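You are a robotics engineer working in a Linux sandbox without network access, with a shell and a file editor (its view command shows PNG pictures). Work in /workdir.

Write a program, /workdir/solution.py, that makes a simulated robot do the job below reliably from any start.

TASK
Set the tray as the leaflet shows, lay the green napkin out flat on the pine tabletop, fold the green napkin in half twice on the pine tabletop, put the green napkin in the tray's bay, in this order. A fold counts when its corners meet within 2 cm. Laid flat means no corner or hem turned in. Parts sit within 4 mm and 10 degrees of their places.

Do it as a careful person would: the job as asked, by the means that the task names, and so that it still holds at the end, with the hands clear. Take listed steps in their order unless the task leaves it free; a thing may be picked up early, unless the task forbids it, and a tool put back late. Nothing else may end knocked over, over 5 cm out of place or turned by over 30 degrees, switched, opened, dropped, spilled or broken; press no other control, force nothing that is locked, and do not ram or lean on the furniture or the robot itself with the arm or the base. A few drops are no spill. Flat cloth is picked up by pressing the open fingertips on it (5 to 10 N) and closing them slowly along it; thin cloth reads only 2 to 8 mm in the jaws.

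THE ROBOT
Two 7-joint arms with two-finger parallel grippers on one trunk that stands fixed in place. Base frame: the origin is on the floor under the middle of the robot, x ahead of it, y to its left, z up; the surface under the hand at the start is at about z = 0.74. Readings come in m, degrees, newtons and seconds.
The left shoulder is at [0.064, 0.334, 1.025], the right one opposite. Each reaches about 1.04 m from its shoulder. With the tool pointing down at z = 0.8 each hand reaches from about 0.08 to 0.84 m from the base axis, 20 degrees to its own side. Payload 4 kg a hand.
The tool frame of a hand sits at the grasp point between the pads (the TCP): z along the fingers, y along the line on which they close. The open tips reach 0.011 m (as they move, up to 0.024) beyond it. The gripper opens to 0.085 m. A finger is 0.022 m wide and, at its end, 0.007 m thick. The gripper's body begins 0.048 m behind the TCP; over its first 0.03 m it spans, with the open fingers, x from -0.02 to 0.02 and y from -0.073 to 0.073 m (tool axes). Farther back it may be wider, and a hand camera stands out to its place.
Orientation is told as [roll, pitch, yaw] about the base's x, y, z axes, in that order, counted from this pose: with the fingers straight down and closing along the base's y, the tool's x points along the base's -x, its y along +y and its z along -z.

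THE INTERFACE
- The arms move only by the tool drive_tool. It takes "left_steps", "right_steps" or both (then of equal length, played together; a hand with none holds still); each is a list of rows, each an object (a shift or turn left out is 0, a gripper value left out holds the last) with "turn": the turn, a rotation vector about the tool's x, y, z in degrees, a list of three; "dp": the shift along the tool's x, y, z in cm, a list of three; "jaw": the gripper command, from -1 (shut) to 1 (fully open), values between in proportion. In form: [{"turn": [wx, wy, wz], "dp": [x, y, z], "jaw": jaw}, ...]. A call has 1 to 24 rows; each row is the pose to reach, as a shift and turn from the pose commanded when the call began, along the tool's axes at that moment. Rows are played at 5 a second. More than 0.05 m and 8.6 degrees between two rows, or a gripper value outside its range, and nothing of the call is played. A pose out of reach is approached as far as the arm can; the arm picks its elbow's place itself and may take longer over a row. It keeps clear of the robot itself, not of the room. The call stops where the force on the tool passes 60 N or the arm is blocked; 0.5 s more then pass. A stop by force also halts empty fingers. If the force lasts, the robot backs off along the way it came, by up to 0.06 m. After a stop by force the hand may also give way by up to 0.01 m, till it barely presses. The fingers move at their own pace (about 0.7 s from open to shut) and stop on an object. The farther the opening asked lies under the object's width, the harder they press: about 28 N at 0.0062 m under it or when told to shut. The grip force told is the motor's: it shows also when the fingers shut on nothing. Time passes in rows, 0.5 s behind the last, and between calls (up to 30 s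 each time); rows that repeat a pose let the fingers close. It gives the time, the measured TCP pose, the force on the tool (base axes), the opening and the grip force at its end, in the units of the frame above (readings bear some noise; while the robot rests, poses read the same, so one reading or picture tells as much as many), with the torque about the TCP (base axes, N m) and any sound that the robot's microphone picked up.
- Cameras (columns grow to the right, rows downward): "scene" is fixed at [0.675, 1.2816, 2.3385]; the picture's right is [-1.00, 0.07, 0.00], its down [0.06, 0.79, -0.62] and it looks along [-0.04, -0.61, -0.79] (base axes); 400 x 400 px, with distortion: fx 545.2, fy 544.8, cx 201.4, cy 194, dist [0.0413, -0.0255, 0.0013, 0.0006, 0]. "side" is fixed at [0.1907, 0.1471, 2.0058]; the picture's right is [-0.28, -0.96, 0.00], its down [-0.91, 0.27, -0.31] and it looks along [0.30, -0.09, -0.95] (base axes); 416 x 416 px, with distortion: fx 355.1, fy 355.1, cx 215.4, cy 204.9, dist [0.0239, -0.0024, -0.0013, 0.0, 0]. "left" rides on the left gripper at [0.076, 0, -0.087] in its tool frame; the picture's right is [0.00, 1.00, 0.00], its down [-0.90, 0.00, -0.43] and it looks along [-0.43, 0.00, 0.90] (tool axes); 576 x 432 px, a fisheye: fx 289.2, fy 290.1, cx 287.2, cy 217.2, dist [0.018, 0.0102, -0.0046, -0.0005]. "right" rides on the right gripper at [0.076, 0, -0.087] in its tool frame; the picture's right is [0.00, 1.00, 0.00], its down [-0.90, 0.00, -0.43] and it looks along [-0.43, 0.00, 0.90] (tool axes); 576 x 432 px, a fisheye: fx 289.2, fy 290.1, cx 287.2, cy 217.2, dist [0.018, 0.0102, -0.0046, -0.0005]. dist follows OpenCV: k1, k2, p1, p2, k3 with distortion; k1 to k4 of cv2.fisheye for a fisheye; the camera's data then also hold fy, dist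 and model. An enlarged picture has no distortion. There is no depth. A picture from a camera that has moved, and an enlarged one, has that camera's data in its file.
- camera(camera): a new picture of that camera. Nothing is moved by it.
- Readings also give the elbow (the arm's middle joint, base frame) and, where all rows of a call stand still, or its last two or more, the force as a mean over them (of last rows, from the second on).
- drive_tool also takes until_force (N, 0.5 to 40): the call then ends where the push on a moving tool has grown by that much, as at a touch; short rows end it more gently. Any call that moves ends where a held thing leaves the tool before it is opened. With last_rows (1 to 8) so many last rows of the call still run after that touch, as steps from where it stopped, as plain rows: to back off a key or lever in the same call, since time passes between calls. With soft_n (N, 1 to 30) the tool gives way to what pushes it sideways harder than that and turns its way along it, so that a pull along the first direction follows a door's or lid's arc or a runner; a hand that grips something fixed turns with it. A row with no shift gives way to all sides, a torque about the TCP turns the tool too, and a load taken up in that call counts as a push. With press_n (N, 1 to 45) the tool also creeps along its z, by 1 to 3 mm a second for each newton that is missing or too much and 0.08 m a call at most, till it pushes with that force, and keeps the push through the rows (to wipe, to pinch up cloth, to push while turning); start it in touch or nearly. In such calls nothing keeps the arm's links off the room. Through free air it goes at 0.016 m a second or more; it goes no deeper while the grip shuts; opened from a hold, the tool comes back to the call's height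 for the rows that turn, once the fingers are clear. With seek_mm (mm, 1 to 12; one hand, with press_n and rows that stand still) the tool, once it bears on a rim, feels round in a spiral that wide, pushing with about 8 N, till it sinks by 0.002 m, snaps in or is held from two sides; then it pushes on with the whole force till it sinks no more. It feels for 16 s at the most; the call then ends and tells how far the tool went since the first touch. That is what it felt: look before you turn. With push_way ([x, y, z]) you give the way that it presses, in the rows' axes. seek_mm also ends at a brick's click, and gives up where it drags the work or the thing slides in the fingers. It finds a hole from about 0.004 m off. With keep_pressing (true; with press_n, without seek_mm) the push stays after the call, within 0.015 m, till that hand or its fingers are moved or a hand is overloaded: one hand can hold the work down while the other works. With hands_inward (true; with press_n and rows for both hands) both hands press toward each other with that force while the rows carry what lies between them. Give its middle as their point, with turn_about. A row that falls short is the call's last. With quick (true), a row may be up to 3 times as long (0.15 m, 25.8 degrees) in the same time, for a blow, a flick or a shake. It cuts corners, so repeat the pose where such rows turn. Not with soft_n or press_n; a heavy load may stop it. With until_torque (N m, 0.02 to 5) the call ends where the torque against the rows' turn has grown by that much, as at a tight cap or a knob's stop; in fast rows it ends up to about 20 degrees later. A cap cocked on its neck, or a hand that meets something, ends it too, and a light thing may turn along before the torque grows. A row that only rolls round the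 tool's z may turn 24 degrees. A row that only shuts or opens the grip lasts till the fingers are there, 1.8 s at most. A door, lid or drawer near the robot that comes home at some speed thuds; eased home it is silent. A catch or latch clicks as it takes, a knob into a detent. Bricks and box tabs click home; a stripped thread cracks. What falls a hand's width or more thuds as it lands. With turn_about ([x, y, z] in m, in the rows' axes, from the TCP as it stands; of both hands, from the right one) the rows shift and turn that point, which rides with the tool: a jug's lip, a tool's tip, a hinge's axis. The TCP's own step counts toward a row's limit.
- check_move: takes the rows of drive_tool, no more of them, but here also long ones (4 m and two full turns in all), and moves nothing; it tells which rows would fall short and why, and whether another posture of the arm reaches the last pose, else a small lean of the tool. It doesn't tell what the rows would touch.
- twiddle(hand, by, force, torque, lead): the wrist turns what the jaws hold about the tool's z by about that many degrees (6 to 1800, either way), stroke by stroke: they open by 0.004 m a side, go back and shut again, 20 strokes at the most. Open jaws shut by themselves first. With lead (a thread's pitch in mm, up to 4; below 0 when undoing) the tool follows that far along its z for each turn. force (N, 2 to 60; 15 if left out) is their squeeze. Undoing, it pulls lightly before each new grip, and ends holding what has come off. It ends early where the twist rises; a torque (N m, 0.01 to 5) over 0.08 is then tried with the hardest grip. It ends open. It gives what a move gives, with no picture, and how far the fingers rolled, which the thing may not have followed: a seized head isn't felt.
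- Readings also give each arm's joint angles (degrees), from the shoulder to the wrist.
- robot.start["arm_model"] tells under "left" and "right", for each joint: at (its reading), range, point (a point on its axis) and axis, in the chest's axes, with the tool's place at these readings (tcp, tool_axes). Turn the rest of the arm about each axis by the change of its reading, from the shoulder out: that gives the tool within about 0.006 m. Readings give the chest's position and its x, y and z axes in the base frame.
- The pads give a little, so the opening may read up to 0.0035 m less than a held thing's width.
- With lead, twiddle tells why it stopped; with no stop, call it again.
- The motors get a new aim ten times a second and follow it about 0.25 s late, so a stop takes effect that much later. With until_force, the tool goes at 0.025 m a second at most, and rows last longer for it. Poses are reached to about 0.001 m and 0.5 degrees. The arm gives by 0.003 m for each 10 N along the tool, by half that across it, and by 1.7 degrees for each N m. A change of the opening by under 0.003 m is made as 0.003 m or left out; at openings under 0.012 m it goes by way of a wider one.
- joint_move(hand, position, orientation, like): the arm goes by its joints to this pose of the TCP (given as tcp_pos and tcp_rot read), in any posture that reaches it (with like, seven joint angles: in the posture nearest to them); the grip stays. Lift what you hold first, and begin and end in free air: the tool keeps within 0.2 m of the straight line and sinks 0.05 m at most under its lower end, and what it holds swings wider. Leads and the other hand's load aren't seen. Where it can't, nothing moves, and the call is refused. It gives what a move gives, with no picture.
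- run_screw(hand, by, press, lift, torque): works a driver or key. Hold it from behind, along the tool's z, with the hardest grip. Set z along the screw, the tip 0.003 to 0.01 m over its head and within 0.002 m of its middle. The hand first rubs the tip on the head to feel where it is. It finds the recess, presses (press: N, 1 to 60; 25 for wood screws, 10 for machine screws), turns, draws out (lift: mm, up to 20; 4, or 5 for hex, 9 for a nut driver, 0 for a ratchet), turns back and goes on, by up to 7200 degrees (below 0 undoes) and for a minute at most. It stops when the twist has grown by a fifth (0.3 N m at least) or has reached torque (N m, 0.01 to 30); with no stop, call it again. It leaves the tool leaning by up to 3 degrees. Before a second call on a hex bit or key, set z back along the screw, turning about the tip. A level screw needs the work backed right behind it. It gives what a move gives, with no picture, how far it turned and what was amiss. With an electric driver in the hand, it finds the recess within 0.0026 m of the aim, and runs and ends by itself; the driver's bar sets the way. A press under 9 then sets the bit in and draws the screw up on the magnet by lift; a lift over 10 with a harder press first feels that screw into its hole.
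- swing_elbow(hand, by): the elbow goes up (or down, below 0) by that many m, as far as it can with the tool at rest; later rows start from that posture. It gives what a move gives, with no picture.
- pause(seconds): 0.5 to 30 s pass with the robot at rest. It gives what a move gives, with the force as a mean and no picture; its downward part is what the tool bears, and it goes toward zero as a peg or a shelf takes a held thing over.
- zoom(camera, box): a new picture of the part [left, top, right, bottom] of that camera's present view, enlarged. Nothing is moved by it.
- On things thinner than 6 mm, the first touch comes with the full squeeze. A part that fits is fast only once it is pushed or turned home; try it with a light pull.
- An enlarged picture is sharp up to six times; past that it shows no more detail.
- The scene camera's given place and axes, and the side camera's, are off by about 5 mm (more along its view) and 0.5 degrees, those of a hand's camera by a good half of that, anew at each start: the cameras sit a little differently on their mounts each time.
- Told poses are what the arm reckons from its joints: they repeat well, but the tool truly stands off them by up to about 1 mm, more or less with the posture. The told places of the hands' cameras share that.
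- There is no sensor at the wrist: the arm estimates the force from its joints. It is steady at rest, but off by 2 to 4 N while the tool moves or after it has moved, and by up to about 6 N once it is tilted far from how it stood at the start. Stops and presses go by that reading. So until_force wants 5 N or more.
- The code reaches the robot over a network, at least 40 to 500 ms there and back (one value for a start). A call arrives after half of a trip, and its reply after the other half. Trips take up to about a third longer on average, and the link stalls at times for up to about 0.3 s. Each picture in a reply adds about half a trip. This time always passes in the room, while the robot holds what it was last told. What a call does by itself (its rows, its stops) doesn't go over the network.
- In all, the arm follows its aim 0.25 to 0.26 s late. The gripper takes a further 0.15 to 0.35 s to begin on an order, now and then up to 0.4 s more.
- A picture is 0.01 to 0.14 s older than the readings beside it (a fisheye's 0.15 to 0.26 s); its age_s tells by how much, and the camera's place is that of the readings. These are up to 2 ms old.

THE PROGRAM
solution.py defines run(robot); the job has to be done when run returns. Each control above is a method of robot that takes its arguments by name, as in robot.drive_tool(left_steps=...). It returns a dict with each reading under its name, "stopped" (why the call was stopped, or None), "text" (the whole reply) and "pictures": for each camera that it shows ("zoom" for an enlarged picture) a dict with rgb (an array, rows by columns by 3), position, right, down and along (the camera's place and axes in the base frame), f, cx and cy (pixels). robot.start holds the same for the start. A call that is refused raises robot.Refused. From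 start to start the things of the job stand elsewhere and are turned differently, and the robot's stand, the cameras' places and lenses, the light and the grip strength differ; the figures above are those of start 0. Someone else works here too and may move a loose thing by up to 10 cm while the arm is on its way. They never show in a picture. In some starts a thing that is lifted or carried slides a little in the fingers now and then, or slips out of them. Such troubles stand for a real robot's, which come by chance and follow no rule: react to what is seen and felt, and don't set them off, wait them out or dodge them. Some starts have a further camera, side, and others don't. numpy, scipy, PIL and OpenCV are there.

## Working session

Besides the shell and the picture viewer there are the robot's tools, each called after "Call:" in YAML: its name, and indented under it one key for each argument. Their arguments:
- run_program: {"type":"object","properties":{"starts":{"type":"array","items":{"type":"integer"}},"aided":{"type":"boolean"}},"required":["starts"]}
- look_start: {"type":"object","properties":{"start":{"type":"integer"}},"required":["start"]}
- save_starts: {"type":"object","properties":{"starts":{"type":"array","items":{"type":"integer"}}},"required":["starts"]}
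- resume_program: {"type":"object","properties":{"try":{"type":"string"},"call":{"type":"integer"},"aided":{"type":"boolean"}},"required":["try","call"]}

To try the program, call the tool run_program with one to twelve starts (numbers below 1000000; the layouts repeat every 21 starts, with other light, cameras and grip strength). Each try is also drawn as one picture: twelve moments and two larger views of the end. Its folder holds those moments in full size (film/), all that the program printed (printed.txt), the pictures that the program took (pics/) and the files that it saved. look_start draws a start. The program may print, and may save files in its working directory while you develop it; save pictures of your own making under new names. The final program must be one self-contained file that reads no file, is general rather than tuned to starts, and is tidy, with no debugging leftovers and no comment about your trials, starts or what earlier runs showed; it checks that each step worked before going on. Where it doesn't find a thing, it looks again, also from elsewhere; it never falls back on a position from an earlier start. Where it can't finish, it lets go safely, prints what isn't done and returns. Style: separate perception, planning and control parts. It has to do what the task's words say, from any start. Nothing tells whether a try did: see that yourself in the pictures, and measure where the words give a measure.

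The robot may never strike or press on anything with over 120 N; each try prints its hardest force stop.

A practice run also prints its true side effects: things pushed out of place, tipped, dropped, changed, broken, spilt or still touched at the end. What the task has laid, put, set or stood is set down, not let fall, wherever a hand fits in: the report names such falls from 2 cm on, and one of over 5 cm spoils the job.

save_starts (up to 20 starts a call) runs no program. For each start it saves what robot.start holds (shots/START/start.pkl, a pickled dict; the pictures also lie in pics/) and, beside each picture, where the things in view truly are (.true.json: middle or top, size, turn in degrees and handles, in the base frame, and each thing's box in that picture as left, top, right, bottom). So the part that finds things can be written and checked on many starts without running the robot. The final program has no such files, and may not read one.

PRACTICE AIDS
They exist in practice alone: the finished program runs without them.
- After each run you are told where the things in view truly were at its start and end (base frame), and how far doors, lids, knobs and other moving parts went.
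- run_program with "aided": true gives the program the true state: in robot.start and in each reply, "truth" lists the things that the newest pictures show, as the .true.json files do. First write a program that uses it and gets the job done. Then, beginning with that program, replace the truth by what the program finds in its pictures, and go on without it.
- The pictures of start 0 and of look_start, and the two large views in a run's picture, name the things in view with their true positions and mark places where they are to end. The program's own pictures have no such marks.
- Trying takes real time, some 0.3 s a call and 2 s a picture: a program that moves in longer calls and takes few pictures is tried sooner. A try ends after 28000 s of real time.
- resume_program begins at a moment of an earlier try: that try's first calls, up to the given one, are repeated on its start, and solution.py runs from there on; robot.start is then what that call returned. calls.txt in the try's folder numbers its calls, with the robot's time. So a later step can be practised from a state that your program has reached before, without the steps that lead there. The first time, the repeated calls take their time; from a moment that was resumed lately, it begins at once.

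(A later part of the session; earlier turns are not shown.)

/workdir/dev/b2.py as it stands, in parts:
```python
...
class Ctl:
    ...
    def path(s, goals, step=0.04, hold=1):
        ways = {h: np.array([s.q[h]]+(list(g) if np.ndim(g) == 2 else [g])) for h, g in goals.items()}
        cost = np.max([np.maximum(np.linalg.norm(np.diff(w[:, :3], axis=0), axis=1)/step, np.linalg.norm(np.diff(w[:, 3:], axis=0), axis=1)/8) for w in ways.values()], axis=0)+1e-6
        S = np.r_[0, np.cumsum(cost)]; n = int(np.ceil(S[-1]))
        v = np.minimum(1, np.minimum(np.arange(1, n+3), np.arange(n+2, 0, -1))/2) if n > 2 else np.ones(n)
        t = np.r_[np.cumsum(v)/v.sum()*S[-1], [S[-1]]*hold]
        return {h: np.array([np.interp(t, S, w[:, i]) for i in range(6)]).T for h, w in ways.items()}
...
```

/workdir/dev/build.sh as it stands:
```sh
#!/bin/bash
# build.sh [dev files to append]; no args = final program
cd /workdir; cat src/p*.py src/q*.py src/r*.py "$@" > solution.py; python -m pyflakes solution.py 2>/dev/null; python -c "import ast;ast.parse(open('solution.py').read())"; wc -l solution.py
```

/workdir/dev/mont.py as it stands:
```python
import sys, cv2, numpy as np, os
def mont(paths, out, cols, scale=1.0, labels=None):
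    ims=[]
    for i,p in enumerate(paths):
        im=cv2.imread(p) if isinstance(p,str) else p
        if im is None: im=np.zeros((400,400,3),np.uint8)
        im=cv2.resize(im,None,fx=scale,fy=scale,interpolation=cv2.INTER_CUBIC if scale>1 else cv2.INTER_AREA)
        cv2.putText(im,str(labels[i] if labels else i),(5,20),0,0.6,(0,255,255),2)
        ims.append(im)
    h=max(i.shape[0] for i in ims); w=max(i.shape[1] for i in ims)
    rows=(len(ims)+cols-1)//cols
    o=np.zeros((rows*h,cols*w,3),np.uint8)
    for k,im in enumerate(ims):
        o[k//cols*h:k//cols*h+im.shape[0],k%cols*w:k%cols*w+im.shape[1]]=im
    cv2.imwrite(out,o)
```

```bash
cd /workdir; cat dev/dbg.py dev/topple.py dev/lib.py dev/cl.py dev/sum.sh; cat runs/036_start300/log.txt
```

```text
# ---------------- development harness ----------------
import pickle, os, re, traceback, time
np.set_printoptions(precision=4, suppress=True, linewidth=200, legacy='1.25')
LOG = open('log.txt', 'a')
def log(*a): LOG.write(' '.join(str(x) for x in a)+'\n'); LOG.flush()
def mm(a, k=0): return np.round(np.array(a)*1000, k).tolist() if k else np.round(np.array(a)*1000).astype(int).tolist()
def startno():
    m = re.search(r'start(\d+)', os.getcwd()); return int(m.group(1)) if m else -1
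class Spy:
    def __init__(s, robot): s.r = robot; s.tag = ''; s.truth = robot.start.get('truth', []); s.start = robot.start; s.Refused = robot.Refused; s.last = robot.start; s.f = open('rec.pk', 'wb'); s.n = 0; s.k = -1; s.arms = None; s.ymin = 0
    def __getattr__(s, name):
        def call(**kw):
            s.n += 1
            try: r = getattr(s.r, name)(**kw)
            except s.Refused as e: log('  REFUSED', s.n, s.tag, name, str(e)[:150]); raise
            if name in ('camera', 'zoom'):
                s.truth = r.get('truth', []); pic = dict(next(iter(r['pictures'].values()))); pic['rgb'] = cv2.imencode('.png', pic['rgb'])[1]; s.k += 1
                pickle.dump(dict(tag=s.tag, cam=kw['camera'], pic=pic, truth=s.truth, n=s.n, st={k: v for k, v in s.last.items() if k not in ('pictures', 'truth')},
                                 mount={h: (c.mount.copy(), c.table_tint) for h, c in s.arms.camera.items()}), s.f); s.f.flush()
            else:
                s.last = r
                if r.get('stopped') and not kw.get('until_force') and not kw.get('press_n'): log('  stop', s.n, s.tag, r['stopped'][:70], *([np.round(r[h+'_joint angles']) for h in HANDS]+[r[h+'_elbow'] for h in HANDS]+[r[h+'_tcp_pos'] for h in HANDS] if 'held' not in r['stopped'] else []))
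                s.ymin = min(s.ymin, r['right_elbow'][1])
                if name == 'swing_elbow': note('E%d' % (1000*norm(r[kw['hand']+'_elbow']-elbow_of(kw['hand'], s.arms.pose(kw['hand'])))))
            return r
        return call
    def things(s, name): return [o for o in s.truth if o['name'] == name]
def short(k): return k.name.split()[-2][:4]+k.name.split()[-1][:3]
def hook(cls, name, after=None, before=None, tag=None):
    f = getattr(cls, name)
    def g(self, *a, **k):
        old = SPY.tag
        if tag: SPY.tag = tag(self, *a) if callable(tag) else tag
        b = before(self, *a) if before else None
        r = f(self, *a, **k)
        if after:
            try: after(self, r, b, *a)
            except Exception: log('hook', name, traceback.format_exc()[-200:])
        SPY.tag = old
        return r
    setattr(cls, name, g)
def tdiff(part):
    os_ = SPY.things(part.kind.name)
    if not os_: return None
    o = min(os_, key=lambda o: norm(np.array(o['centre'][:2])-part.foot[:2]))
    return mm(part.foot-np.r_[o['centre'][:2], o['foot_top_z'][0]])+([round(wrap(part.yaw-o['yaw']-90))] if part.kind is CARD or part.kind.grooves else [])+(['tilt', o['tilt']] if o['tilt'] > 2 else [])
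LINE = []
def note(*a): LINE.append(' '.join(str(x) for x in a))
def flush(): log(*LINE); LINE.clear()
tj = lambda t: (lambda s, *a: t+' '+short(s.place.kind))
hook(Bench, 'get_bearings', lambda s, r, b: log('start', startno(), 'tray', mm([s.tray.x, s.tray.y]), round(s.tray.yaw, 1), 'leaf', mm(s.tray.local([s.leaflet.x, s.leaflet.y])), 'edges', mm([s.near_edge-s.tray.x, s.right_edge-s.tray.y]), *[mm(c.mount) for c in s.arms.camera.values()]), tag='cal')
hook(Bench, 'search', lambda s, r, b: SPY.k > b and note('search%d' % (SPY.k-b), ','.join(short(p.kind)[:5]+'%d' % (p.support*10) for p in s.loose)), lambda s: SPY.k, tag='search')
hook(Bench, 'check_tray', lambda s, r, b, p: note('T', mm(s.tray.point((.13, 0), 0)-b.point((.13, 0), 0), 1)[:2], round(s.tray.yaw, 1)) if r else note('NOTRAY'), lambda s, p: s.tray)
hook(TrayJob, 'fill', lambda s, r, b: (note('OK' if r else 'FAIL', 't%d' % SPY.last['time'], 'n%d' % SPY.n), flush()), lambda s: note(short(s.place.kind), 'k%d' % (SPY.k+1)))
hook(TrayJob, 'sight', lambda s, r, b, k: note('look', round(r.support, 2), tdiff(r)), tag=tj('look'))
hook(TrayJob, 'approach', lambda s, r, b, p: note('g%d/%d/%d' % (s.grasp.heading, s.grasp.pitch, s.grasp.turn), *(('pre', round(r.support, 2), mm(r.foot-p.foot)[:2]) if r else ('MOVED', tdiff(p)))), tag=tj('pre'))
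hook(TrayJob, 'pick', lambda s, r, b, p: note('gap', s.arms.gap('right'), '' if r else 'MISS '+s.arms.stopped()[:60]), tag=tj('pick'))
hook(TrayJob, 'aim', lambda s, r, b, l: note('aim', mm(s.carried().foot-b.foot, 1)[:2], round(s.carried().yaw-b.yaw, 1), round(s.held.support, 2), tdiff(s.carried())), lambda s, l: s.carried(), tag=tj('aim'))
hook(TrayJob, 'touch', lambda s, r, b, *a: note('z%.1f' % (1000*(s.carried().foot[2]-s.place.floor))))
hook(TrayJob, 'verify', lambda s, r, b: note('set', tdiff(s.place.part(s.bench.tray))), tag=tj('set'))
_fs = fit_seated
def fit_seated(picture, place, tray):
    p, ok = _fs(picture, place, tray); note('seen', round(p.support, 2), mm(p.foot-place.part(tray).foot)[:2], round(wrap(p.yaw-tray.yaw))); return p, ok
_ai = Arms.__init__
def _init(self, robot): _ai(self, robot); SPY.arms = self
Arms.__init__ = _init
_run = run
def print(*a): flush(); log('PRINT', *a)
def run(robot):
    global SPY
    SPY = Spy(robot)
    try: _run(SPY)
    except Exception: flush(); log(traceback.format_exc()[-600:])
    log('end t', SPY.last['time'], 'cpu', round(time.process_time()), 'elbow y', SPY.ymin)
def _lost(s):
    if s.held is None: return
    old = SPY.tag; SPY.tag = 'lost'; k = s.place.kind; b = s.carried().foot; O = [s.bench.tray.x, s.bench.tray.y, TABLE_Z]
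    T = [o for o in SPY.r.camera(camera='scene').get('truth', []) if o['name'] == k.name]; SPY.n += 1; SPY.tag = old
    note('LOST at', mm(b-O), 'gap', s.arms.gap('right'), [(mm(np.array(o['centre'])-O), o['tilt']) for o in T])
hook(TrayJob, 'recover', None, _lost, tag=tj('lost'))
_lr = low_route
def low_route(start, goal, outline, held, solids, edges):
    t = time.process_time(); w = _lr(start, goal, outline, held, solids, edges); z = np.array([in_room(held, q).foot[2] for q in w])-TABLE_Z
    note('h%d/%d/%d' % (z[0]*1000, z.mean()*1000, z.max()*1000)); return w
_T = Trouble.__init__
def _ti(s, *a): note('TROUBLE', *a); _T(s, *a)
Trouble.__init__ = _ti
def dump(bench, **k):
    a = bench.arms; kinds = lambda p: (p.kind.name, p.foot, p.axes, p.support)
    fr = lambda f: f and (f.x, f.y, f.yaw)
    pickle.dump(dict(frames=[fr(f) for f in (bench.tray, bench.leaflet, bench.card_block)], edges=(bench.near_edge, bench.right_edge), loose=[kinds(p) for p in bench.loose], filled=len(bench.filled),
                     cams={h: (c.mount, c.table_tint) for h, c in a.camera.items()}, heading=a.heading, **k), open('state_%d.pk' % SPY.n, 'wb'))
hook(TrayJob, 'fill', None, lambda s: dump(s.bench))

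# ---- makes toppled parts and takes pictures of them ----
def _topple(s):
    b, a = s.bench, s.arms; rng = np.random.default_rng(startno()); b.search(); b.missing = lambda: set(); lying = []
    order = [LEAFLET_STEPS[k] for k in rng.permutation(9)]
    for n, s.place in enumerate(order):
      try:
        k = s.place.kind; part = s.sight(k)
        s.grasp = plan_grasp(part, part, b.solids(but=part)+lying)
        if s.grasp is None or (k is CARD and s.grasp.width < .01): continue
        part = s.approach(part)
        if part is None or not s.pick(part): s.withdraw(FULL_GAP); continue
        a.shift(['right'], .11*UP)
        for _ in range(3000):
            where = rng.choice(['table', 'bay', 'block'], p=[.6, .25, .15])
            loc = {'table': [rng.uniform(-.1, .25), rng.uniform(-.33, -.16)], 'bay': BAY_CENTRE+rng.uniform(-.06, .06, 2), 'block': [rng.uniform(.07, .14), rng.uniform(-.07, .07)]}[where]
            z = {'table': TABLE_Z, 'bay': BAY_Z, 'block': TRAY_TOP}[where]; h = rng.uniform(-140, 170); tilt = rng.uniform(55, 65)*rng.choice([-1, 1])*(1.3 if k.grooves else 1)
            if not -70 < s.grasp.pitch+tilt < 50: continue
            q = pose(b.tray.point(loc, z), h, (s.grasp.pitch+tilt)*unit(h)); p = in_room(s.held, q); hull = p.points(hull_of(k)); q[2] += z+.008-hull[:, 2].min(); hull = in_room(s.held, q).points(hull_of(k))
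            others = b.solids()[5:]+lying
            if max(arm_strain('right', shifted(q, r*UP)) for r in (0, .1)) < .8 and clearance('right', q, hand_points(s.grasp.open_gap), b.solids()+lying) > .012 and min(o.distance(hull).min() for o in others) > .025: break
        else: raise Trouble('no spot')
        a.move({'right': [np.r_[(a.pose('right')[:2]+q[:2])/2, .9, a.pose('right')[3:]], np.r_[q[:2], .9, q[3:]], q]}, step=.03, hold=1)
        axis = in_room(s.held, q).axes[:, 2]; a.wait(['right'], 4, s.grasp.open_gap); a.shift(['right'], .1*UP, gap=s.grasp.open_gap)
        SPY.tag = 'find'; b.view('right', square(np.r_[q[:2], TABLE_Z], .155, .06), .37); a.zoom('right', square(np.r_[q[:2], TABLE_Z], .155, .06))
        o = min(SPY.things(k.name), key=lambda o: norm(np.array(o['centre'][:2])-q[:2])); c = np.array(o['centre'])
        log(n, short(k), where, 'k%d' % SPY.k, 'az', round(bearing(axis)), mm(c-np.r_[q[:2], TABLE_Z]), o['tilt'])
        if c[2] < .73: continue
        lying.append(Solid(Frame(*c[:2], 0), (0, 0), .034, c[2]+.025))
        SPY.tag = 'close '+short(k); pts = square(np.r_[c[:2], TABLE_Z], .095, .06); b.view('right', pts, .2); a.zoom('right', square(np.r_[c[:2], TABLE_Z], .06, .05))
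        for flip in (0, 180):
            h = wrap(bearing(axis)+flip-15)+15; q = tips_at(c, h, 22*unit(h), FULL_GAP, -.055)
            if arm_strain('right', q) < 1 and clearance('right', q, hand_points(FULL_GAP), b.solids()) > .01:
                SPY.tag = 'end%d %s' % (flip, short(k)); b.travel('right', shifted(q, .04*UP), FULL_GAP); a.move({'right': q}, hold=1); a.zoom('right', square(c-.02*UP, .045, .04)); a.shift(['right'], .04*UP)
      except Trouble as e: log('trouble', e); a.wait(['right'], 3, FULL_GAP); a.shift(['right'], .05*UP)
      LINE.clear()
    raise Trouble('done')
TrayJob.run = _topple
import glob,json,pickle,sys,os
sys.path.insert(0,'/workdir/dev')
for _f in sorted(glob.glob('/workdir/src/[pq]*.py')): exec(compile(open(_f).read(),_f,'exec'))
from mont import mont
np.set_printoptions(precision=4, suppress=True, linewidth=200, legacy='1.25')
def loadpic(f):
    d=json.load(open(f[:-4]+'.json')); d['rgb']=cv2.imread(f)[:,:,::-1].copy(); return d
def mm(a,k=0): return np.round(np.array(a)*1000,k).tolist() if k else np.round(np.array(a)*1000).astype(int).tolist()
def bgr(im): return np.clip(im[...,::-1],0,255).astype(np.uint8).copy()
def show(ims,cols,labels=None): mont(ims,'/workdir/dev/a.png',cols,labels=labels)
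def recs(d):
    out=[]
    with open('/workdir/runs/'+d+'/rec.pk','rb') as f:
        while True:
            try: r=pickle.load(f)
            except Exception: break
            r['pic']['rgb']=cv2.imdecode(r['pic']['rgb'],1); out.append(r)
    return out
def rs(im,w): return cv2.resize(im,None,fx=w/im.shape[1],fy=w/im.shape[1],interpolation=cv2.INTER_AREA if w<im.shape[1] else cv2.INTER_CUBIC)
def pic(r,cams):
    p=Picture(r['pic'],cams[r['cam']],np.array(r['st'][r['cam']+'_tcp_pos']),r['st'][r['cam']+'_finger_gap']); p.rgb=r['pic']['rgb']; return p
def newcams(): return {h:Camera(np.zeros(6)) for h in HANDS}
def draw(p,contours=(),reach=0.002,k=1,mask=True):
    im=bgr(p.rgb)
    if mask: im[p.clear==0]=im[p.clear==0]*[1,1,0.6]+[40,0,0]
    im=cv2.resize(im,None,fx=k,fy=k,interpolation=cv2.INTER_CUBIC)
    for c in contours:
        o,f,s=c.trace(reach)
        for u,oo,ff,ss in zip(p.project(c.points),o,f,s):
            if ss: cv2.circle(im,tuple(np.round(((u+.5)*k-.5)*8).astype(int).tolist()),8,(0,255,0) if ff>.25 and abs(oo)<.0008 else (0,0,255),-1,cv2.LINE_AA,3)
    return im
def ttray(r):
    for o in r['truth']:
        if o['name']=="tray's bay": return Frame(o['top'][0]+.061,o['top'][1],0)
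KINDS={k.name:k for k in (CUP,CANDLE,CARD,WHITE_PUMPKIN,ORANGE_PUMPKIN,SALT,PEPPER)}
ABB={k.name.split()[-2][:4]+k.name.split()[-1][:3]:k for k in KINDS.values()}
def calib(R):
    C=newcams(); ps=[pic(r,C) for r in R[:6]]; g,sup=fit_tray(ps,ttray(R[0]),0.008,C['right']); ps=[pic(r,C) for r in R[:6]+[r for r in R if r['tag'].startswith('aim')][:1]]; g,sup=fit_tray(ps,g,0.003,C['right']); return C,g
def truth_part(r,kind,near=None):
    os_=[o for o in r['truth'] if o['name']==kind.name]
    if not os_: return None
    if near is None:
        d=r['pic']; A=np.c_[d['right'],d['down'],d['along']]
        def off(o): l=(np.array(o['centre'])-d['position'])@A; return norm(l[:2]/l[2]*d['f']+[d['cx']-288,d['cy']-288])+1000*l[2]
        o=min(os_,key=off)
    else: o=min(os_,key=lambda o:norm(np.array(o['centre'][:2])-near[:2]))
    return Part(kind,np.r_[o['centre'][:2],o['foot_top_z'][0]],yaw_axes(o['yaw']+90),o['tilt'])
STARTS=(0,2,5,8,11,12,13,16)
def pic2(r):
    m,t=r['mount'][r['cam']]; return pic(r,{r['cam']:Camera(m,t)})
def oldrecs(d):
    R=pickle.load(open(f'/workdir/runs/{d}/rec.pkl','rb')); C=newcams(); out=[]
    for tag,cam,pc,cor,st in sorted(R,key=lambda r:r[0][:4] not in ('flat','bay')):
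        p=pic(dict(pic=pc,cam=cam,st=st),C); p.tag=tag; p.cam=cam; p.truth=cor; p.st=st; out.append(p)
    return out

# ---- cloth harness ----
def tnap():
    o = SPY.things('green napkin'); return np.array(o[0]['own_corners']) if o else None
def spread(C): return mm(max(norm(a-b) for a in C for b in C))
def peek(s, tag):
    old = SPY.tag; SPY.tag = tag; s.arms.look('left'); SPY.tag = old; return tnap()
def _surv(s, r, b, *a):
    h = s.sheet; C = tnap(); O = np.array([s.edge, 0, NAPKIN_Z])
    note('| S', mm([h.frame.x-s.edge, h.frame.y]), round(h.frame.yaw, 1), mm(2*h.half), 'rag', mm(h.ragged()), 'ov', mm([s.edge-h.corner(-1, k)[0] for k in (1, -1)]))
hook(NapkinJob, 'survey', _surv, tag='survey')
hook(NapkinJob, 'take_hem', lambda s, r, b, *a: note('hem', mm([s.arms.gap(h) for h in HANDS], 1), '' if r else 'MISS'), tag='hem')
def _far(s, r, b, hand, guess, ahead, leeway):
    C = tnap()
    if r is None: note('NOCORNER')
    else: note('cnr', mm(r[0]-s.edge), *[str(mm((r-c)[:2])).replace(' ', '') for c in (C if C is not None else []) if norm(c-r) < 0.03 and (C[:, 1].max()-C[:, 1].min() > 0.2)])
hook(NapkinJob, 'close_look', _far, tag=lambda s, h, g, a, l: 'near' if a > 0 else 'hem')
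for nm in ('lay_flat', 'first_fold', 'second_fold', 'put_in_bay'):
    def _aft(s, r, b, nm=nm):
        C = tnap()
        if C is not None:
            if nm == 'first_fold': note('ERR1', mm(C[3]-C[0]), mm(C[2]-C[1]))
            if nm == 'second_fold': note('ERR2', spread(C), mm((C-C.mean(0))[:, :2]))
            if nm == 'put_in_bay': note('END', spread(C), mm((C-C.mean(0))[:, :2]), mm(s.bench.tray.local(s.sheet.middle)-BAY_CENTRE), mm(2*s.sheet.half), SPY.things('green napkin')[0].get('top_z'))
        note('t%d' % SPY.last['time'], 'n%d' % SPY.n); flush()
    hook(NapkinJob, nm, _aft, lambda s, nm=nm: note(nm, 'k%d' % (SPY.k+1)), tag=nm)
for nm in ('lay_flat', 'first_fold', 'second_fold', 'put_in_bay'):
    hook(NapkinJob, nm, None, lambda s, nm=nm: dump(s.bench, step=nm, sheet=s.sheet and ((s.sheet.frame.x, s.sheet.frame.y, s.sheet.frame.yaw), s.sheet.half, s.sheet.outline)))
hook(NapkinJob, 'release', None, lambda s, g: note('J', *np.round(SPY.last['right_joint angles']).astype(int)[[2, 4, 5]]))
_fl = first_landing
def first_landing(targets, y, spacing, near_edge):
    note('FL dy', mm((targets['left'][1]+targets['right'][1])/2-y, 1), 'sk', mm((targets['left']-targets['right'])[0]/2, 1), 'dw', mm((targets['left']-targets['right'])[1]-spacing, 1)); return _fl(targets, y, spacing, near_edge)
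#!/bin/bash
# sum.sh NNN : short summary of a batch
cd /workdir; for d in runs/$1_*; do f=$d/log.txt
echo "${d#runs/} L$(( ${d##*start} % 21 )) ok$(grep -c ' OK t' $f) $(grep -ho 'ERR1 [^t]*' $f | sed 's/, /,/g')$(grep -ho 'ERR2 [0-9]*' $f) $(grep -ho 'END [0-9]*' $f) S$(grep -o '| S' $f | wc -l) $(grep -h '^end' $f | cut -d' ' -f3)"
grep -h -o -E "^[a-z]+ k[0-9]+.*(MOVED|MISS|LOST).*|NOCORNER|NOTRAY|PRINT.*|.*Error.*|REFUSED.*|stop .*" $f | grep -v 'held thing left the tool; the comm$' | grep -v 'held thing left the tool; the comman$' | sed -E 's/ (search|look) .* g-?[0-9]+\// g../; s/, /,/g' | cut -c1-${2:-170} | sed 's/^/     /'
done
start 300 tray [594, -169] 0.2 leaf [206, -88] edges [-224, -430] [-1, -1, 2, -3, 5, -5] [1, 0, 2, -4, 3, -2]
trouble no spot
1 coppcup block k14 az 105 [0, -32, 46] 0
2 votican bay k20 az 105 [2, -7, 26] 90
3 votican block k26 az -102 [2, 2, 44] 90
4 thancar bay k31 az 91 [0, -13, 9] 90
5 peppsha table k37 az 74 [0, -10, 16] 90
trouble no spot
7 coppcup table k45 az 96 [7, 0, 23] 90
8 saltsha table k50 az 125 [0, -3, 16] 90
TROUBLE done
PRINT Stopped because done. Not done: setting the tray, laying the napkin flat, the first fold, the second fold, putting the napkin in the bay.
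end t 453.0 cpu 19 elbow y -0.503
```

```bash
cd /workdir; dev/build.sh; cat src/p4_napkin.py src/q3_folds.py | head -5; for d in runs/036_*; do echo $d; grep -v -E "PRINT|TROUBLE|^end|^start" $d/log.txt; done
```

```text
1755 solution.py


@dataclass(frozen=True, eq=False)
class Sheet:
    """The napkin as it lies: a rectangle and the points seen on its outline."""
runs/036_start300
trouble no spot
1 coppcup block k14 az 105 [0, -32, 46] 0
2 votican bay k20 az 105 [2, -7, 26] 90
3 votican block k26 az -102 [2, 2, 44] 90
4 thancar bay k31 az 91 [0, -13, 9] 90
5 peppsha table k37 az 74 [0, -10, 16] 90
trouble no spot
7 coppcup table k45 az 96 [7, 0, 23] 90
8 saltsha table k50 az 125 [0, -3, 16] 90
runs/036_start301
0 thancar block k16 az 125 [11, -15, 27] 90
1 coppcup bay k22 az 110 [6, -1, 31] 90
2 votican table k28 az 114 [3, -5, 18] 90
3 peppsha block k33 az 109 [-5, -2, 41] 69
4 coppcup table k39 az 106 [24, -55, 20] 0
trouble no spot
trouble no spot
7 votican bay k51 az 27 [-8, -4, 26] 90
8 saltsha table k56 az 127 [6, -5, 16] 90
runs/036_start303
0 saltsha block k11 az -100 [-1, 6, 42] 90
trouble no spot
2 thancar bay k19 az 114 [5, -16, 9] 90
3 peppsha bay k25 az 98 [1, -3, 24] 90
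trouble no spot
5 coppcup table k34 az 115 [-6, 6, 23] 90
6 coppcup table k39 az 101 [6, -51, 20] 0
7 votican table k44 az 100 [0, -2, 18] 90
8 votican table k49 az 86 [-1, -6, 18] 90
runs/036_start304
trouble no spot
1 saltsha bay k15 az 133 [3, -1, 24] 90
2 coppcup block k21 az 119 [-2, 5, 49] 90
  stop 111 end180 coppcup stopped in row 21 (right hand): the arm was blocked (upper arm on some [-13.  14.  -7.  90.   2.  76.   6.] [-16.  63. -60.  88.   8.  21.  58.] [0.1559, 0.3568, 1.4341] [0.416, -0.4419, 1.219] [0.4615, 0.3773, 1.0488] [0.6236, 0.0401, 0.8998]
trouble the right hand fell short of its goal: stopped in row 21 (right hand): the arm was blocked (upper arm on something outside); the commanded pose is now the measured one
4 peppsha block k29 az -72 [-14, 1, 41] 81
trouble no spot
trouble no spot
7 votican table k40 az 93 [-5, -5, 18] 90
8 coppcup bay k46 az -30 [-29, 20, 28] 0
runs/036_start306
0 thancar block k22 az 95 [2, -20, 27] 90
1 saltsha block k28 az -97 [-4, 36, 40] 71
2 votican table k34 az 90 [3, -8, 18] 90
trouble no spot
4 coppcup table k42 az 65 [0, 2, 23] 90
5 votican block k48 az 124 [9, -14, 44] 90
trouble no spot
7 peppsha table k57 az 121 [2, -7, 16] 90
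  stop 235 end0 peppsha stopped in row 4 (right hand): the held thing left the tool; the comma
8 coppcup bay k62 az 1 [153, -237, 23] 90
runs/036_start308
trouble no spot
1 thancar block k15 az -84 [-2, 13, 27] 90
2 saltsha bay k20 az -60 [-1, 6, 24] 90
3 coppcup block k26 az -108 [12, 7, 42] 20
trouble no spot
5 peppsha table k34 az 105 [5, -7, 16] 90
6 votican table k39 az 130 [4, -2, 18] 90
7 votican table k44 az 64 [3, -6, 18] 90
8 coppcup table k49 az 109 [24, -51, 20] 0
```

Call:
run_program:
  starts: [1010,1011,1028,1014,1018,1008]

```text
start 1010: the program ran to its end; ended at 650 s after 361 calls; force stops 0; side effects: none; picture: runs/037_start1010/film.png
truly, at the start (base frame, m): copper cup middle [0.647, -0.184, 0.76], turned 45.0 degrees; copper cup middle [0.679, -0.368, 0.76], turned 62.0 degrees; salt shaker middle [0.57, -0.277, 0.769], turned -19.0 degrees; pepper shaker middle [0.683, -0.275, 0.769], turned 87.0 degrees; mini white pumpkin middle [0.494, -0.308, 0.76], turned -145.0 degrees; mini orange pumpkin middle [0.513, -0.183, 0.761], turned -105.0 degrees; thanks card middle [0.868, -0.248, 0.776], turned -101.0 degrees; votive candle middle [0.728, -0.221, 0.774], turned -90.0 degrees; votive candle middle [0.491, -0.39, 0.774], turned -114.0 degrees; green napkin middle [0.645, 0.318, 0.74], its own corners [[0.477, 0.512, 0.741], [0.455, 0.16, 0.741], [0.805, 0.132, 0.741], [0.827, 0.484, 0.741]], 100% lying open; pine tabletop top [0.74, 0.15, 0.74], turned -90.0 degrees; tray's bay top [0.584, -0.02, 0.748], turned -90.0 degrees; guest tray middle [0.645, -0.02, 0.753], turned -90.0 degrees
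truly, at the end (base frame, m): copper cup middle [0.784, 0.054, 0.776], turned 6.0 degrees; copper cup middle [0.782, -0.095, 0.776], turned 61.0 degrees; salt shaker middle [0.726, 0.061, 0.785], turned -28.0 degrees; pepper shaker middle [0.725, -0.1, 0.785], turned 87.0 degrees; mini white pumpkin middle [0.725, 0.007, 0.776], turned -90.0 degrees; mini orange pumpkin middle [0.724, -0.048, 0.777], turned -89.0 degrees; thanks card middle [0.787, -0.02, 0.786], turned -90.0 degrees; votive candle middle [0.783, -0.095, 0.794], turned -89.0 degrees; votive candle middle [0.783, 0.054, 0.794], turned -33.0 degrees; green napkin middle [0.586, -0.025, 0.752], its own corners [[0.499, 0.053, 0.754], [0.499, 0.052, 0.752], [0.501, 0.056, 0.751], [0.508, 0.051, 0.753]], 25% lying open; pine tabletop top [0.74, 0.15, 0.74], turned -90.0 degrees; tray's bay top [0.584, -0.02, 0.748], turned -90.0 degrees; guest tray middle [0.645, -0.02, 0.753], turned -90.0 degrees; card block middle [0.868, -0.248, 0.748], turned -101.0 degrees; tray leaflet middle [0.949, 0.1, 0.873], turned -90.0 degrees

start 1011: the program ran to its end; ended at 347 s after 190 calls; force stops 0; side effects: none; picture: runs/037_start1011/film.png
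truly, at the start (base frame, m): copper cup middle [0.64, -0.374, 0.76], turned 73.0 degrees; copper cup middle [0.725, -0.388, 0.76], turned -166.0 degrees; salt shaker middle [0.552, -0.313, 0.769], turned 109.0 degrees; pepper shaker middle [0.511, -0.373, 0.769], turned -161.0 degrees; mini white pumpkin middle [0.642, -0.237, 0.76], turned 88.0 degrees; mini orange pumpkin middle [0.547, -0.222, 0.761], turned -93.0 degrees; thanks card middle [0.737, -0.262, 0.776], turned -110.0 degrees; votive candle middle [0.476, -0.278, 0.774], turned -119.0 degrees; votive candle middle [0.967, -0.247, 0.774], turned -9.0 degrees; green napkin middle [0.589, 0.268, 0.74], its own corners [[0.392, 0.416, 0.713], [0.443, 0.069, 0.741], [0.789, 0.125, 0.741], [0.726, 0.473, 0.741]], 100% lying open; pine tabletop top [0.74, 0.1, 0.74], turned -90.0 degrees; tray's bay top [0.584, -0.07, 0.748], turned -90.0 degrees; guest tray middle [0.645, -0.07, 0.753], turned -90.0 degrees; card block middle [0.737, -0.262, 0.748], turned -110.0 degrees
truly, at the end (base frame, m): copper cup middle [0.783, 0.003, 0.776], turned 75.0 degrees; copper cup middle [0.782, -0.144, 0.776], turned -166.0 degrees; salt shaker middle [0.552, -0.313, 0.769], turned 109.0 degrees; pepper shaker middle [0.511, -0.373, 0.769], turned -161.0 degrees; mini white pumpkin middle [0.642, -0.237, 0.76], turned 88.0 degrees; mini orange pumpkin middle [0.547, -0.222, 0.761], turned -93.0 degrees; thanks card middle [0.737, -0.262, 0.776], turned -110.0 degrees; votive candle middle [0.783, 0.004, 0.794], turned -149.0 degrees; votive candle middle [0.717, -0.14, 0.784], turned -92.0 degrees; green napkin middle [0.589, 0.268, 0.74], its own corners [[0.392, 0.416, 0.713], [0.443, 0.069, 0.741], [0.789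, 0.125, 0.741], [0.726, 0.473, 0.741]], 100% lying open; pine tabletop top [0.74, 0.1, 0.74], turned -90.0 degrees; tray's bay top [0.584, -0.07, 0.748], turned -90.0 degrees; guest tray middle [0.645, -0.07, 0.753], turned -90.0 degrees; card block middle [0.737, -0.262, 0.748], turned -110.0 degrees
Stopped because the votive candle did not show in a close look. Not done: setting the tray, laying the napkin flat, the first fold, the second fold, putting the napkin in the bay.

start 1028: the program ran to its end; ended at 685 s after 296 calls; force stops 0; side effects: none; picture: runs/037_start1028/film.png
truly, at the start (base frame, m): copper cup middle [0.573, -0.331, 0.76], turned 1.0 degrees; copper cup middle [0.757, -0.292, 0.76], turned -137.0 degrees; salt shaker middle [0.609, -0.273, 0.769], turned -99.0 degrees; pepper shaker middle [0.381, -0.467, 0.769], turned -22.0 degrees; mini white pumpkin middle [0.546, -0.43, 0.76], turned 47.0 degrees; mini orange pumpkin middle [0.444, -0.281, 0.761], turned -120.0 degrees; thanks card middle [0.668, -0.37, 0.776], turned -96.0 degrees; votive candle middle [0.453, -0.359, 0.774], turned 74.0 degrees; votive candle middle [0.379, -0.393, 0.774], turned -136.0 degrees; green napkin middle [0.499, 0.213, 0.74], its own corners [[0.297, 0.371, 0.735], [0.344, 0.021, 0.741], [0.692, 0.062, 0.741], [0.645, 0.411, 0.741]], 100% lying open; pine tabletop top [0.64, 0.05, 0.74], turned -90.0 degrees; tray's bay top [0.484, -0.12, 0.748], turned -90.0 degrees; guest tray middle [0.545, -0.12, 0.753], turned -90.0 degrees; card block middle [0.668, -0.37, 0.748], turned -96.0 degrees
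truly, at the end (base frame, m): copper cup middle [0.683, -0.047, 0.776], turned 0.0 degrees; copper cup middle [0.683, -0.194, 0.776], turned -137.0 degrees; salt shaker middle [0.625, -0.04, 0.785], turned -99.0 degrees; pepper shaker middle [0.625, -0.2, 0.785], turned -23.0 degrees; mini white pumpkin middle [0.625, -0.093, 0.776], turned -90.0 degrees; mini orange pumpkin middle [0.625, -0.148, 0.777], turned -90.0 degrees; thanks card middle [0.687, -0.12, 0.786], turned -90.0 degrees; votive candle middle [0.684, -0.194, 0.794], turned 74.0 degrees; votive candle middle [0.683, -0.048, 0.794], turned -136.0 degrees; green napkin middle [0.486, -0.124, 0.753], its own corners [[0.402, -0.046, 0.752], [0.401, -0.048, 0.751], [0.399, -0.045, 0.75], [0.409, -0.046, 0.753]], 26% lying open; pine tabletop top [0.64, 0.05, 0.74], turned -90.0 degrees; tray's bay top [0.484, -0.12, 0.748], turned -90.0 degrees; guest tray middle [0.545, -0.12, 0.753], turned -90.0 degrees; card block middle [0.668, -0.37, 0.748], turned -96.0 degrees; tray leaflet middle [0.84, 0.008, 0.873], turned -89.0 degrees

start 1014: the program ran to its end; ended at 614 s after 307 calls; force stops 0; side effects: none; picture: runs/037_start1014/film.png
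truly, at the start (base frame, m): copper cup middle [0.66, -0.411, 0.76], turned -131.0 degrees; copper cup middle [0.553, -0.497, 0.76], turned 47.0 degrees; salt shaker middle [0.793, -0.544, 0.769], turned 108.0 degrees; pepper shaker middle [0.464, -0.417, 0.769], turned -148.0 degrees; mini white pumpkin middle [0.59, -0.368, 0.76], turned -173.0 degrees; mini orange pumpkin middle [0.424, -0.343, 0.761], turned -82.0 degrees; thanks card middle [0.772, -0.424, 0.776], turned -93.0 degrees; votive candle middle [0.665, -0.321, 0.774], turned 179.0 degrees; votive candle middle [0.652, -0.487, 0.774], turned 19.0 degrees; green napkin middle [0.556, 0.203, 0.74], its own corners [[0.462, 0.442, 0.741], [0.347, 0.117, 0.703], [0.645, -0.026, 0.741], [0.782, 0.299, 0.741]], 100% lying open; pine tabletop top [0.69, 0.0, 0.74], turned -90.0 degrees; tray's bay top [0.534, -0.17, 0.748], turned -90.0 degrees; card block middle [0.772, -0.424, 0.748], turned -93.0 degrees; guest tray middle [0.595, -0.17, 0.753], turned -90.0 degrees
truly, at the end (base frame, m): copper cup middle [0.733, -0.243, 0.776], turned -151.0 degrees; copper cup middle [0.733, -0.097, 0.776], turned 47.0 degrees; salt shaker middle [0.674, -0.09, 0.785], turned 108.0 degrees; pepper shaker middle [0.675, -0.251, 0.785], turned -148.0 degrees; mini white pumpkin middle [0.674, -0.144, 0.776], turned -90.0 degrees; mini orange pumpkin middle [0.675, -0.197, 0.777], turned -90.0 degrees; thanks card middle [0.737, -0.17, 0.786], turned -90.0 degrees; votive candle middle [0.734, -0.244, 0.794], turned 179.0 degrees; votive candle middle [0.734, -0.097, 0.794], turned 19.0 degrees; green napkin middle [0.537, -0.169, 0.755], its own corners [[0.452, -0.093, 0.752], [0.459, -0.094, 0.75], [0.453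, -0.094, 0.75], [0.461, -0.096, 0.753]], 25% lying open; pine tabletop top [0.69, 0.0, 0.74], turned -90.0 degrees; tray's bay top [0.534, -0.17, 0.748], turned -90.0 degrees; guest tray middle [0.595, -0.17, 0.753], turned -90.0 degrees; tray leaflet middle [0.899, -0.05, 0.873], turned -90.0 degrees

start 1018: the program ran to its end; ended at 672 s after 350 calls; force stops 0; side effects: none; picture: runs/037_start1018/film.png
truly, at the start (base frame, m): copper cup middle [0.397, -0.332, 0.76], turned 167.0 degrees; copper cup middle [0.792, -0.293, 0.76], turned 160.0 degrees; salt shaker middle [0.331, -0.376, 0.769], turned 50.0 degrees; pepper shaker middle [0.354, -0.221, 0.769], turned -115.0 degrees; mini white pumpkin middle [0.669, -0.36, 0.76], turned -26.0 degrees; mini orange pumpkin middle [0.487, -0.212, 0.761], turned -82.0 degrees; thanks card middle [0.692, -0.256, 0.776], turned -82.0 degrees; votive candle middle [0.567, -0.215, 0.774], turned -94.0 degrees; votive candle middle [0.424, -0.267, 0.774], turned -180.0 degrees; green napkin middle [0.455, 0.392, 0.74], its own corners [[0.33, 0.617, 0.741], [0.246, 0.276, 0.719], [0.573, 0.177, 0.741], [0.667, 0.518, 0.741]], 100% lying open; pine tabletop top [0.59, 0.15, 0.74], turned -90.0 degrees; tray's bay top [0.434, -0.02, 0.748], turned -90.0 degrees; guest tray middle [0.495, -0.02, 0.753], turned -90.0 degrees; card block middle [0.692, -0.256, 0.748], turned -82.0 degrees; tray leaflet middle [0.793, 0.101, 0.873], turned -91.0 degrees
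truly, at the end (base frame, m): copper cup middle [0.633, 0.053, 0.776], turned 166.0 degrees; copper cup middle [0.634, -0.094, 0.776], turned 166.0 degrees; salt shaker middle [0.576, 0.06, 0.785], turned 50.0 degrees; pepper shaker middle [0.576, -0.101, 0.785], turned -115.0 degrees; mini white pumpkin middle [0.576, 0.007, 0.776], turned -90.0 degrees; mini orange pumpkin middle [0.575, -0.049, 0.777], turned -91.0 degrees; thanks card middle [0.637, -0.02, 0.786], turned -90.0 degrees; votive candle middle [0.635, -0.093, 0.794], turned -94.0 degrees; votive candle middle [0.634, 0.053, 0.794], turned -180.0 degrees; green napkin middle [0.443, -0.024, 0.753], its own corners [[0.354, 0.05, 0.756], [0.365, 0.051, 0.751], [0.357, 0.055, 0.75], [0.365, 0.049, 0.754]], 25% lying open; pine tabletop top [0.59, 0.15, 0.74], turned -90.0 degrees; tray's bay top [0.434, -0.02, 0.748], turned -90.0 degrees; guest tray middle [0.495, -0.02, 0.753], turned -90.0 degrees; card block middle [0.692, -0.256, 0.748], turned -82.0 degrees; tray leaflet middle [0.793, 0.101, 0.873], turned -91.0 degrees

start 1008: the program ran to its end; ended at 752 s after 319 calls; force stops 0; side effects: none; picture: runs/037_start1008/film.png
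truly, at the start (base frame, m): copper cup middle [0.554, -0.364, 0.76], turned -65.0 degrees; copper cup middle [0.787, -0.336, 0.76], turned 67.0 degrees; salt shaker middle [0.378, -0.365, 0.769], turned -26.0 degrees; pepper shaker middle [0.375, -0.511, 0.769], turned -60.0 degrees; mini white pumpkin middle [0.466, -0.447, 0.76], turned -93.0 degrees; mini orange pumpkin middle [0.437, -0.367, 0.761], turned -81.0 degrees; thanks card middle [0.695, -0.387, 0.776], turned -85.0 degrees; votive candle middle [0.483, -0.529, 0.774], turned 29.0 degrees; votive candle middle [0.536, -0.445, 0.774], turned 42.0 degrees; green napkin middle [0.523, 0.171, 0.74], its own corners [[0.335, 0.346, 0.741], [0.351, -0.007, 0.741], [0.702, 0.003, 0.741], [0.686, 0.355, 0.741]], 100% lying open; pine tabletop top [0.64, 0.0, 0.74], turned -90.0 degrees; tray's bay top [0.484, -0.17, 0.748], turned -90.0 degrees; card block middle [0.695, -0.387, 0.748], turned -85.0 degrees; guest tray middle [0.545, -0.17, 0.753], turned -90.0 degrees
truly, at the end (base frame, m): copper cup middle [0.683, -0.096, 0.776], turned -75.0 degrees; copper cup middle [0.683, -0.244, 0.776], turned 56.0 degrees; salt shaker middle [0.626, -0.09, 0.785], turned -25.0 degrees; pepper shaker middle [0.625, -0.25, 0.785], turned -60.0 degrees; mini white pumpkin middle [0.625, -0.143, 0.776], turned -90.0 degrees; mini orange pumpkin middle [0.624, -0.197, 0.777], turned -90.0 degrees; thanks card middle [0.689, -0.17, 0.786], turned -90.0 degrees; votive candle middle [0.684, -0.096, 0.794], turned 28.0 degrees; votive candle middle [0.684, -0.243, 0.794], turned 46.0 degrees; green napkin middle [0.488, -0.174, 0.753], its own corners [[0.398, -0.094, 0.761], [0.408, -0.105, 0.755], [0.392, -0.098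, 0.757], [0.402, -0.112, 0.759]], 27% lying open; pine tabletop top [0.64, 0.0, 0.74], turned -90.0 degrees; tray's bay top [0.484, -0.17, 0.748], turned -90.0 degrees; guest tray middle [0.545, -0.17, 0.753], turned -90.0 degrees; tray leaflet middle [0.849, -0.05, 0.873], turned -90.0 degrees; card block middle [0.695, -0.387, 0.748], turned -85.0 degrees
```

View /workdir/runs/037_start1011/film.png

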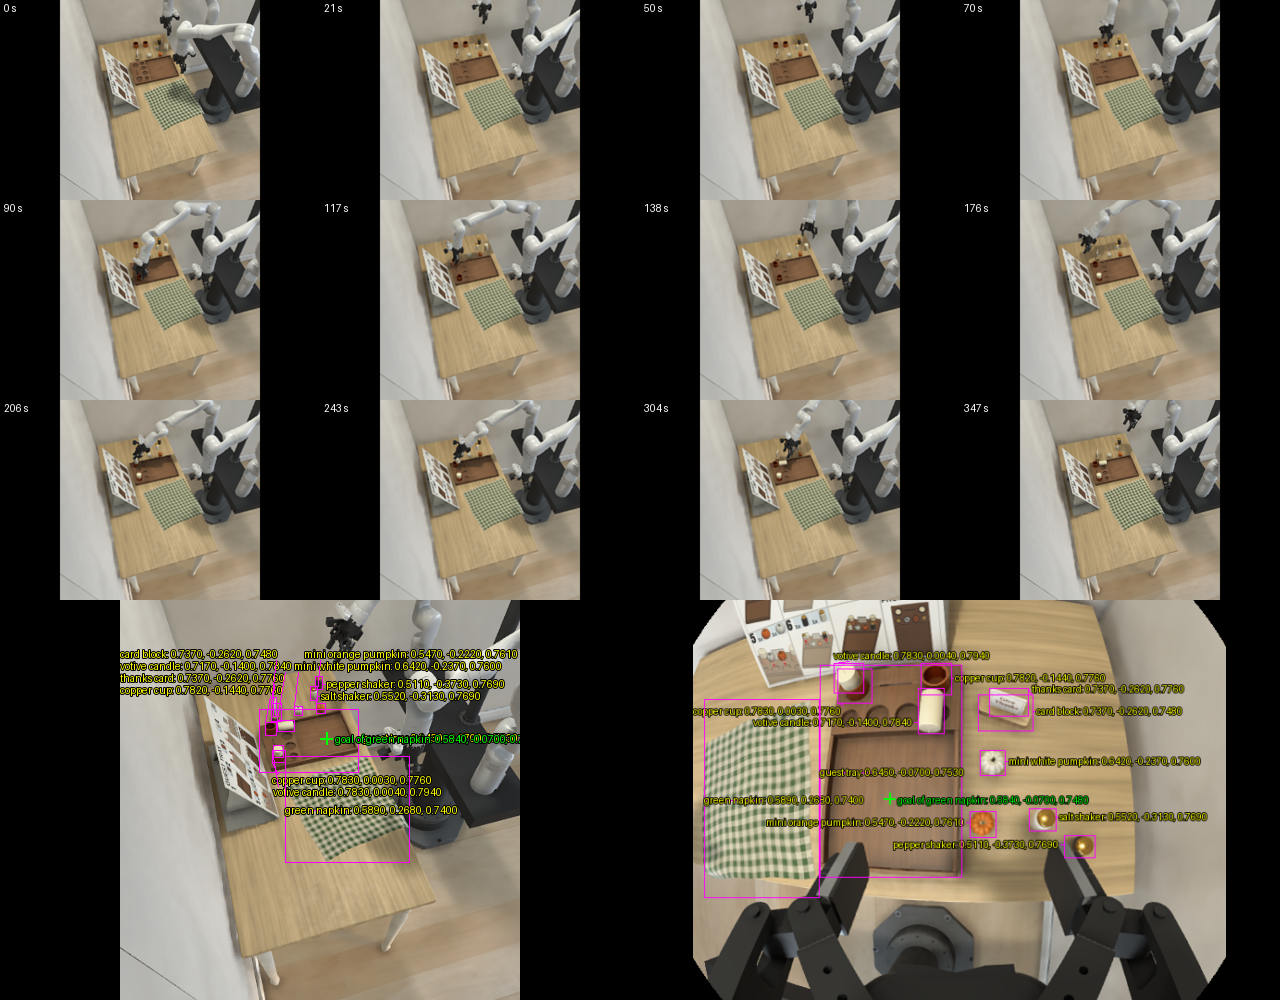

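```bash
cd /workdir; ls runs/037_start1011/pics | tail -12; tail -42 runs/037_start1011/calls.txt | cut -c1-200; cat dev/mont.py
```

```text
213_zoom.json
213_zoom.png
215_zoom.json
215_zoom.png
217_zoom.json
217_zoom.png
219_zoom.json
219_zoom.png
221_zoom.json
221_zoom.png
224_zoom.json
224_zoom.png
149 267.6 s drive_tool
150 267.8 s zoom
151 271.5 s drive_tool
152 271.7 s zoom
153 274.7 s drive_tool
154 274.9 s zoom
155 279.3 s drive_tool
156 279.5 s zoom
157 282.9 s drive_tool
158 283.1 s zoom
159 287.8 s drive_tool
160 287.9 s zoom
161 291.4 s drive_tool
162 291.6 s zoom
163 296.1 s drive_tool
164 296.3 s zoom
165 299.7 s drive_tool
166 299.9 s zoom
167 304.4 s drive_tool
168 304.6 s zoom
169 308.0 s drive_tool
170 308.2 s zoom
171 311.3 s drive_tool
172 312.4 s drive_tool
173 315.1 s drive_tool
174 315.3 s zoom
175 318.6 s drive_tool
176 318.8 s zoom
177 323.2 s drive_tool
178 323.4 s zoom
179 326.6 s drive_tool
180 326.8 s zoom
181 331.2 s drive_tool
182 331.4 s zoom
183 334.9 s drive_tool
184 335.1 s zoom
185 339.6 s drive_tool
186 339.8 s zoom
187 343.1 s drive_tool
188 343.3 s zoom
189 346.0 s drive_tool
190 346.9 s drive_tool
import sys, cv2, numpy as np, os
def mont(paths, out, cols, scale=1.0, labels=None):
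    ims=[]
    for i,p in enumerate(paths):
        im=cv2.imread(p) if isinstance(p,str) else p
        if im is None: im=np.zeros((400,400,3),np.uint8)
        im=cv2.resize(im,None,fx=scale,fy=scale,interpolation=cv2.INTER_CUBIC if scale>1 else cv2.INTER_AREA)
        cv2.putText(im,str(labels[i] if labels else i),(5,20),0,0.6,(0,255,255),2)
        ims.append(im)
    h=max(i.shape[0] for i in ims); w=max(i.shape[1] for i in ims)
    rows=(len(ims)+cols-1)//cols
    o=np.zeros((rows*h,cols*w,3),np.uint8)
    for k,im in enumerate(ims):
        o[k//cols*h:k//cols*h+im.shape[0],k%cols*w:k%cols*w+im.shape[1]]=im
    cv2.imwrite(out,o)
```

```bash
cd /workdir; sed -n 88,135p runs/037_start1011/calls.txt | cut -c1-160 | tr '\n' ';'; ls runs/037_start1011/pics/*.png | sed 's/.*\///' | tr '\n' ' '
```

```text
88 169.6 s zoom;89 172.8 s drive_tool;90 173.0 s zoom;91 176.3 s drive_tool;92 178.2 s drive_tool;93 180.0 s drive_tool;94 180.2 s zoom;95 182.7 s drive_tool;96 185.8 s drive_tool;97 188.0 s drive_tool;98 190.4 s drive_tool;99 194.2 s drive_tool;100 194.4 s zoom;101 195.8 s drive_tool;102 197.5 s drive_tool;103 199.5 s drive_tool;104 202.4 s drive_tool;105 202.6 s zoom;106 203.9 s drive_tool;107 205.4 s drive_tool;108 206.5 s drive_tool;109 208.0 s drive_tool;110 209.1 s drive_tool;111 210.7 s drive_tool;112 211.7 s drive_tool;113 213.2 s drive_tool;114 214.3 s drive_tool;115 215.9 s drive_tool;116 216.9 s drive_tool;117 218.4 s drive_tool;118 219.5 s drive_tool;119 221.0 s drive_tool;120 223.1 s drive_tool;121 226.1 s drive_tool;122 226.3 s zoom;123 227.8 s drive_tool;124 229.4 s drive_tool;125 230.4 s drive_tool;126 231.9 s drive_tool;127 233.0 s drive_tool;128 234.4 s drive_tool;129 235.5 s drive_tool;130 237.1 s drive_tool;131 238.1 s drive_tool;132 239.7 s drive_tool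;133 240.7 s drive_tool;134 242.3 s drive_tool;135 243.3 s drive_tool;000_left.png 000_right.png 000_scene.png 000_side.png 006_right.png 009_right.png 011_right.png 014_zoom.png 016_zoom.png 020_left.png 023_zoom.png 028_zoom.png 030_zoom.png 033_zoom.png 035_zoom.png 042_zoom.png 052_zoom.png 059_zoom.png 063_zoom.png 067_zoom.png 075_zoom.png 082_zoom.png 085_zoom.png 095_zoom.png 104_zoom.png 111_zoom.png 113_zoom.png 118_zoom.png 125_zoom.png 131_zoom.png 150_zoom.png 172_zoom.png 175_zoom.png 177_zoom.png 179_zoom.png 181_zoom.png 184_zoom.png 186_zoom.png 188_zoom.png 190_zoom.png 193_zoom.png 195_zoom.png 197_zoom.png 199_zoom.png 202_zoom.png 204_zoom.png 208_zoom.png 210_zoom.png 213_zoom.png 215_zoom.png 217_zoom.png 219_zoom.png 221_zoom.png 224_zoom.png 
```

```bash
cd /workdir; python - <<'E'
import sys; sys.path.insert(0,'dev')
from mont import mont
d='runs/037_start1011/pics/'
mont([d+'%03d_zoom.png'%k for k in (113,118,125,131,150,172)],'dev/a.png',3,0.75,[113,118,125,131,150,172])
E
cat runs/037_start1011/pics/125_zoom.json | head -c 900; sed -n 135,150p runs/037_start1011/calls.txt | cut -c1-160 | tr '\n' ';'
```

```text
{"position": [0.7712, -0.1425, 0.9991], "right": [-0.1786, -0.984, 0.0002], "down": [-0.9443, 0.1713, -0.2811], "along": [0.2765, -0.0504, -0.9597], "f": 414.7, "cx": 274.5, "cy": 160.4, "age_s": 0.173}135 243.3 s drive_tool;136 244.9 s drive_tool;137 246.3 s drive_tool;138 248.0 s drive_tool;139 249.1 s drive_tool;140 251.2 s swing_elbow;141 253.2 s drive_tool;142 253.4 s zoom;143 256.2 s drive_tool;144 256.4 s zoom;145 261.1 s drive_tool;146 261.3 s zoom;147 264.1 s drive_tool;148 264.3 s zoom;149 267.6 s drive_tool;150 267.8 s zoom;
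```

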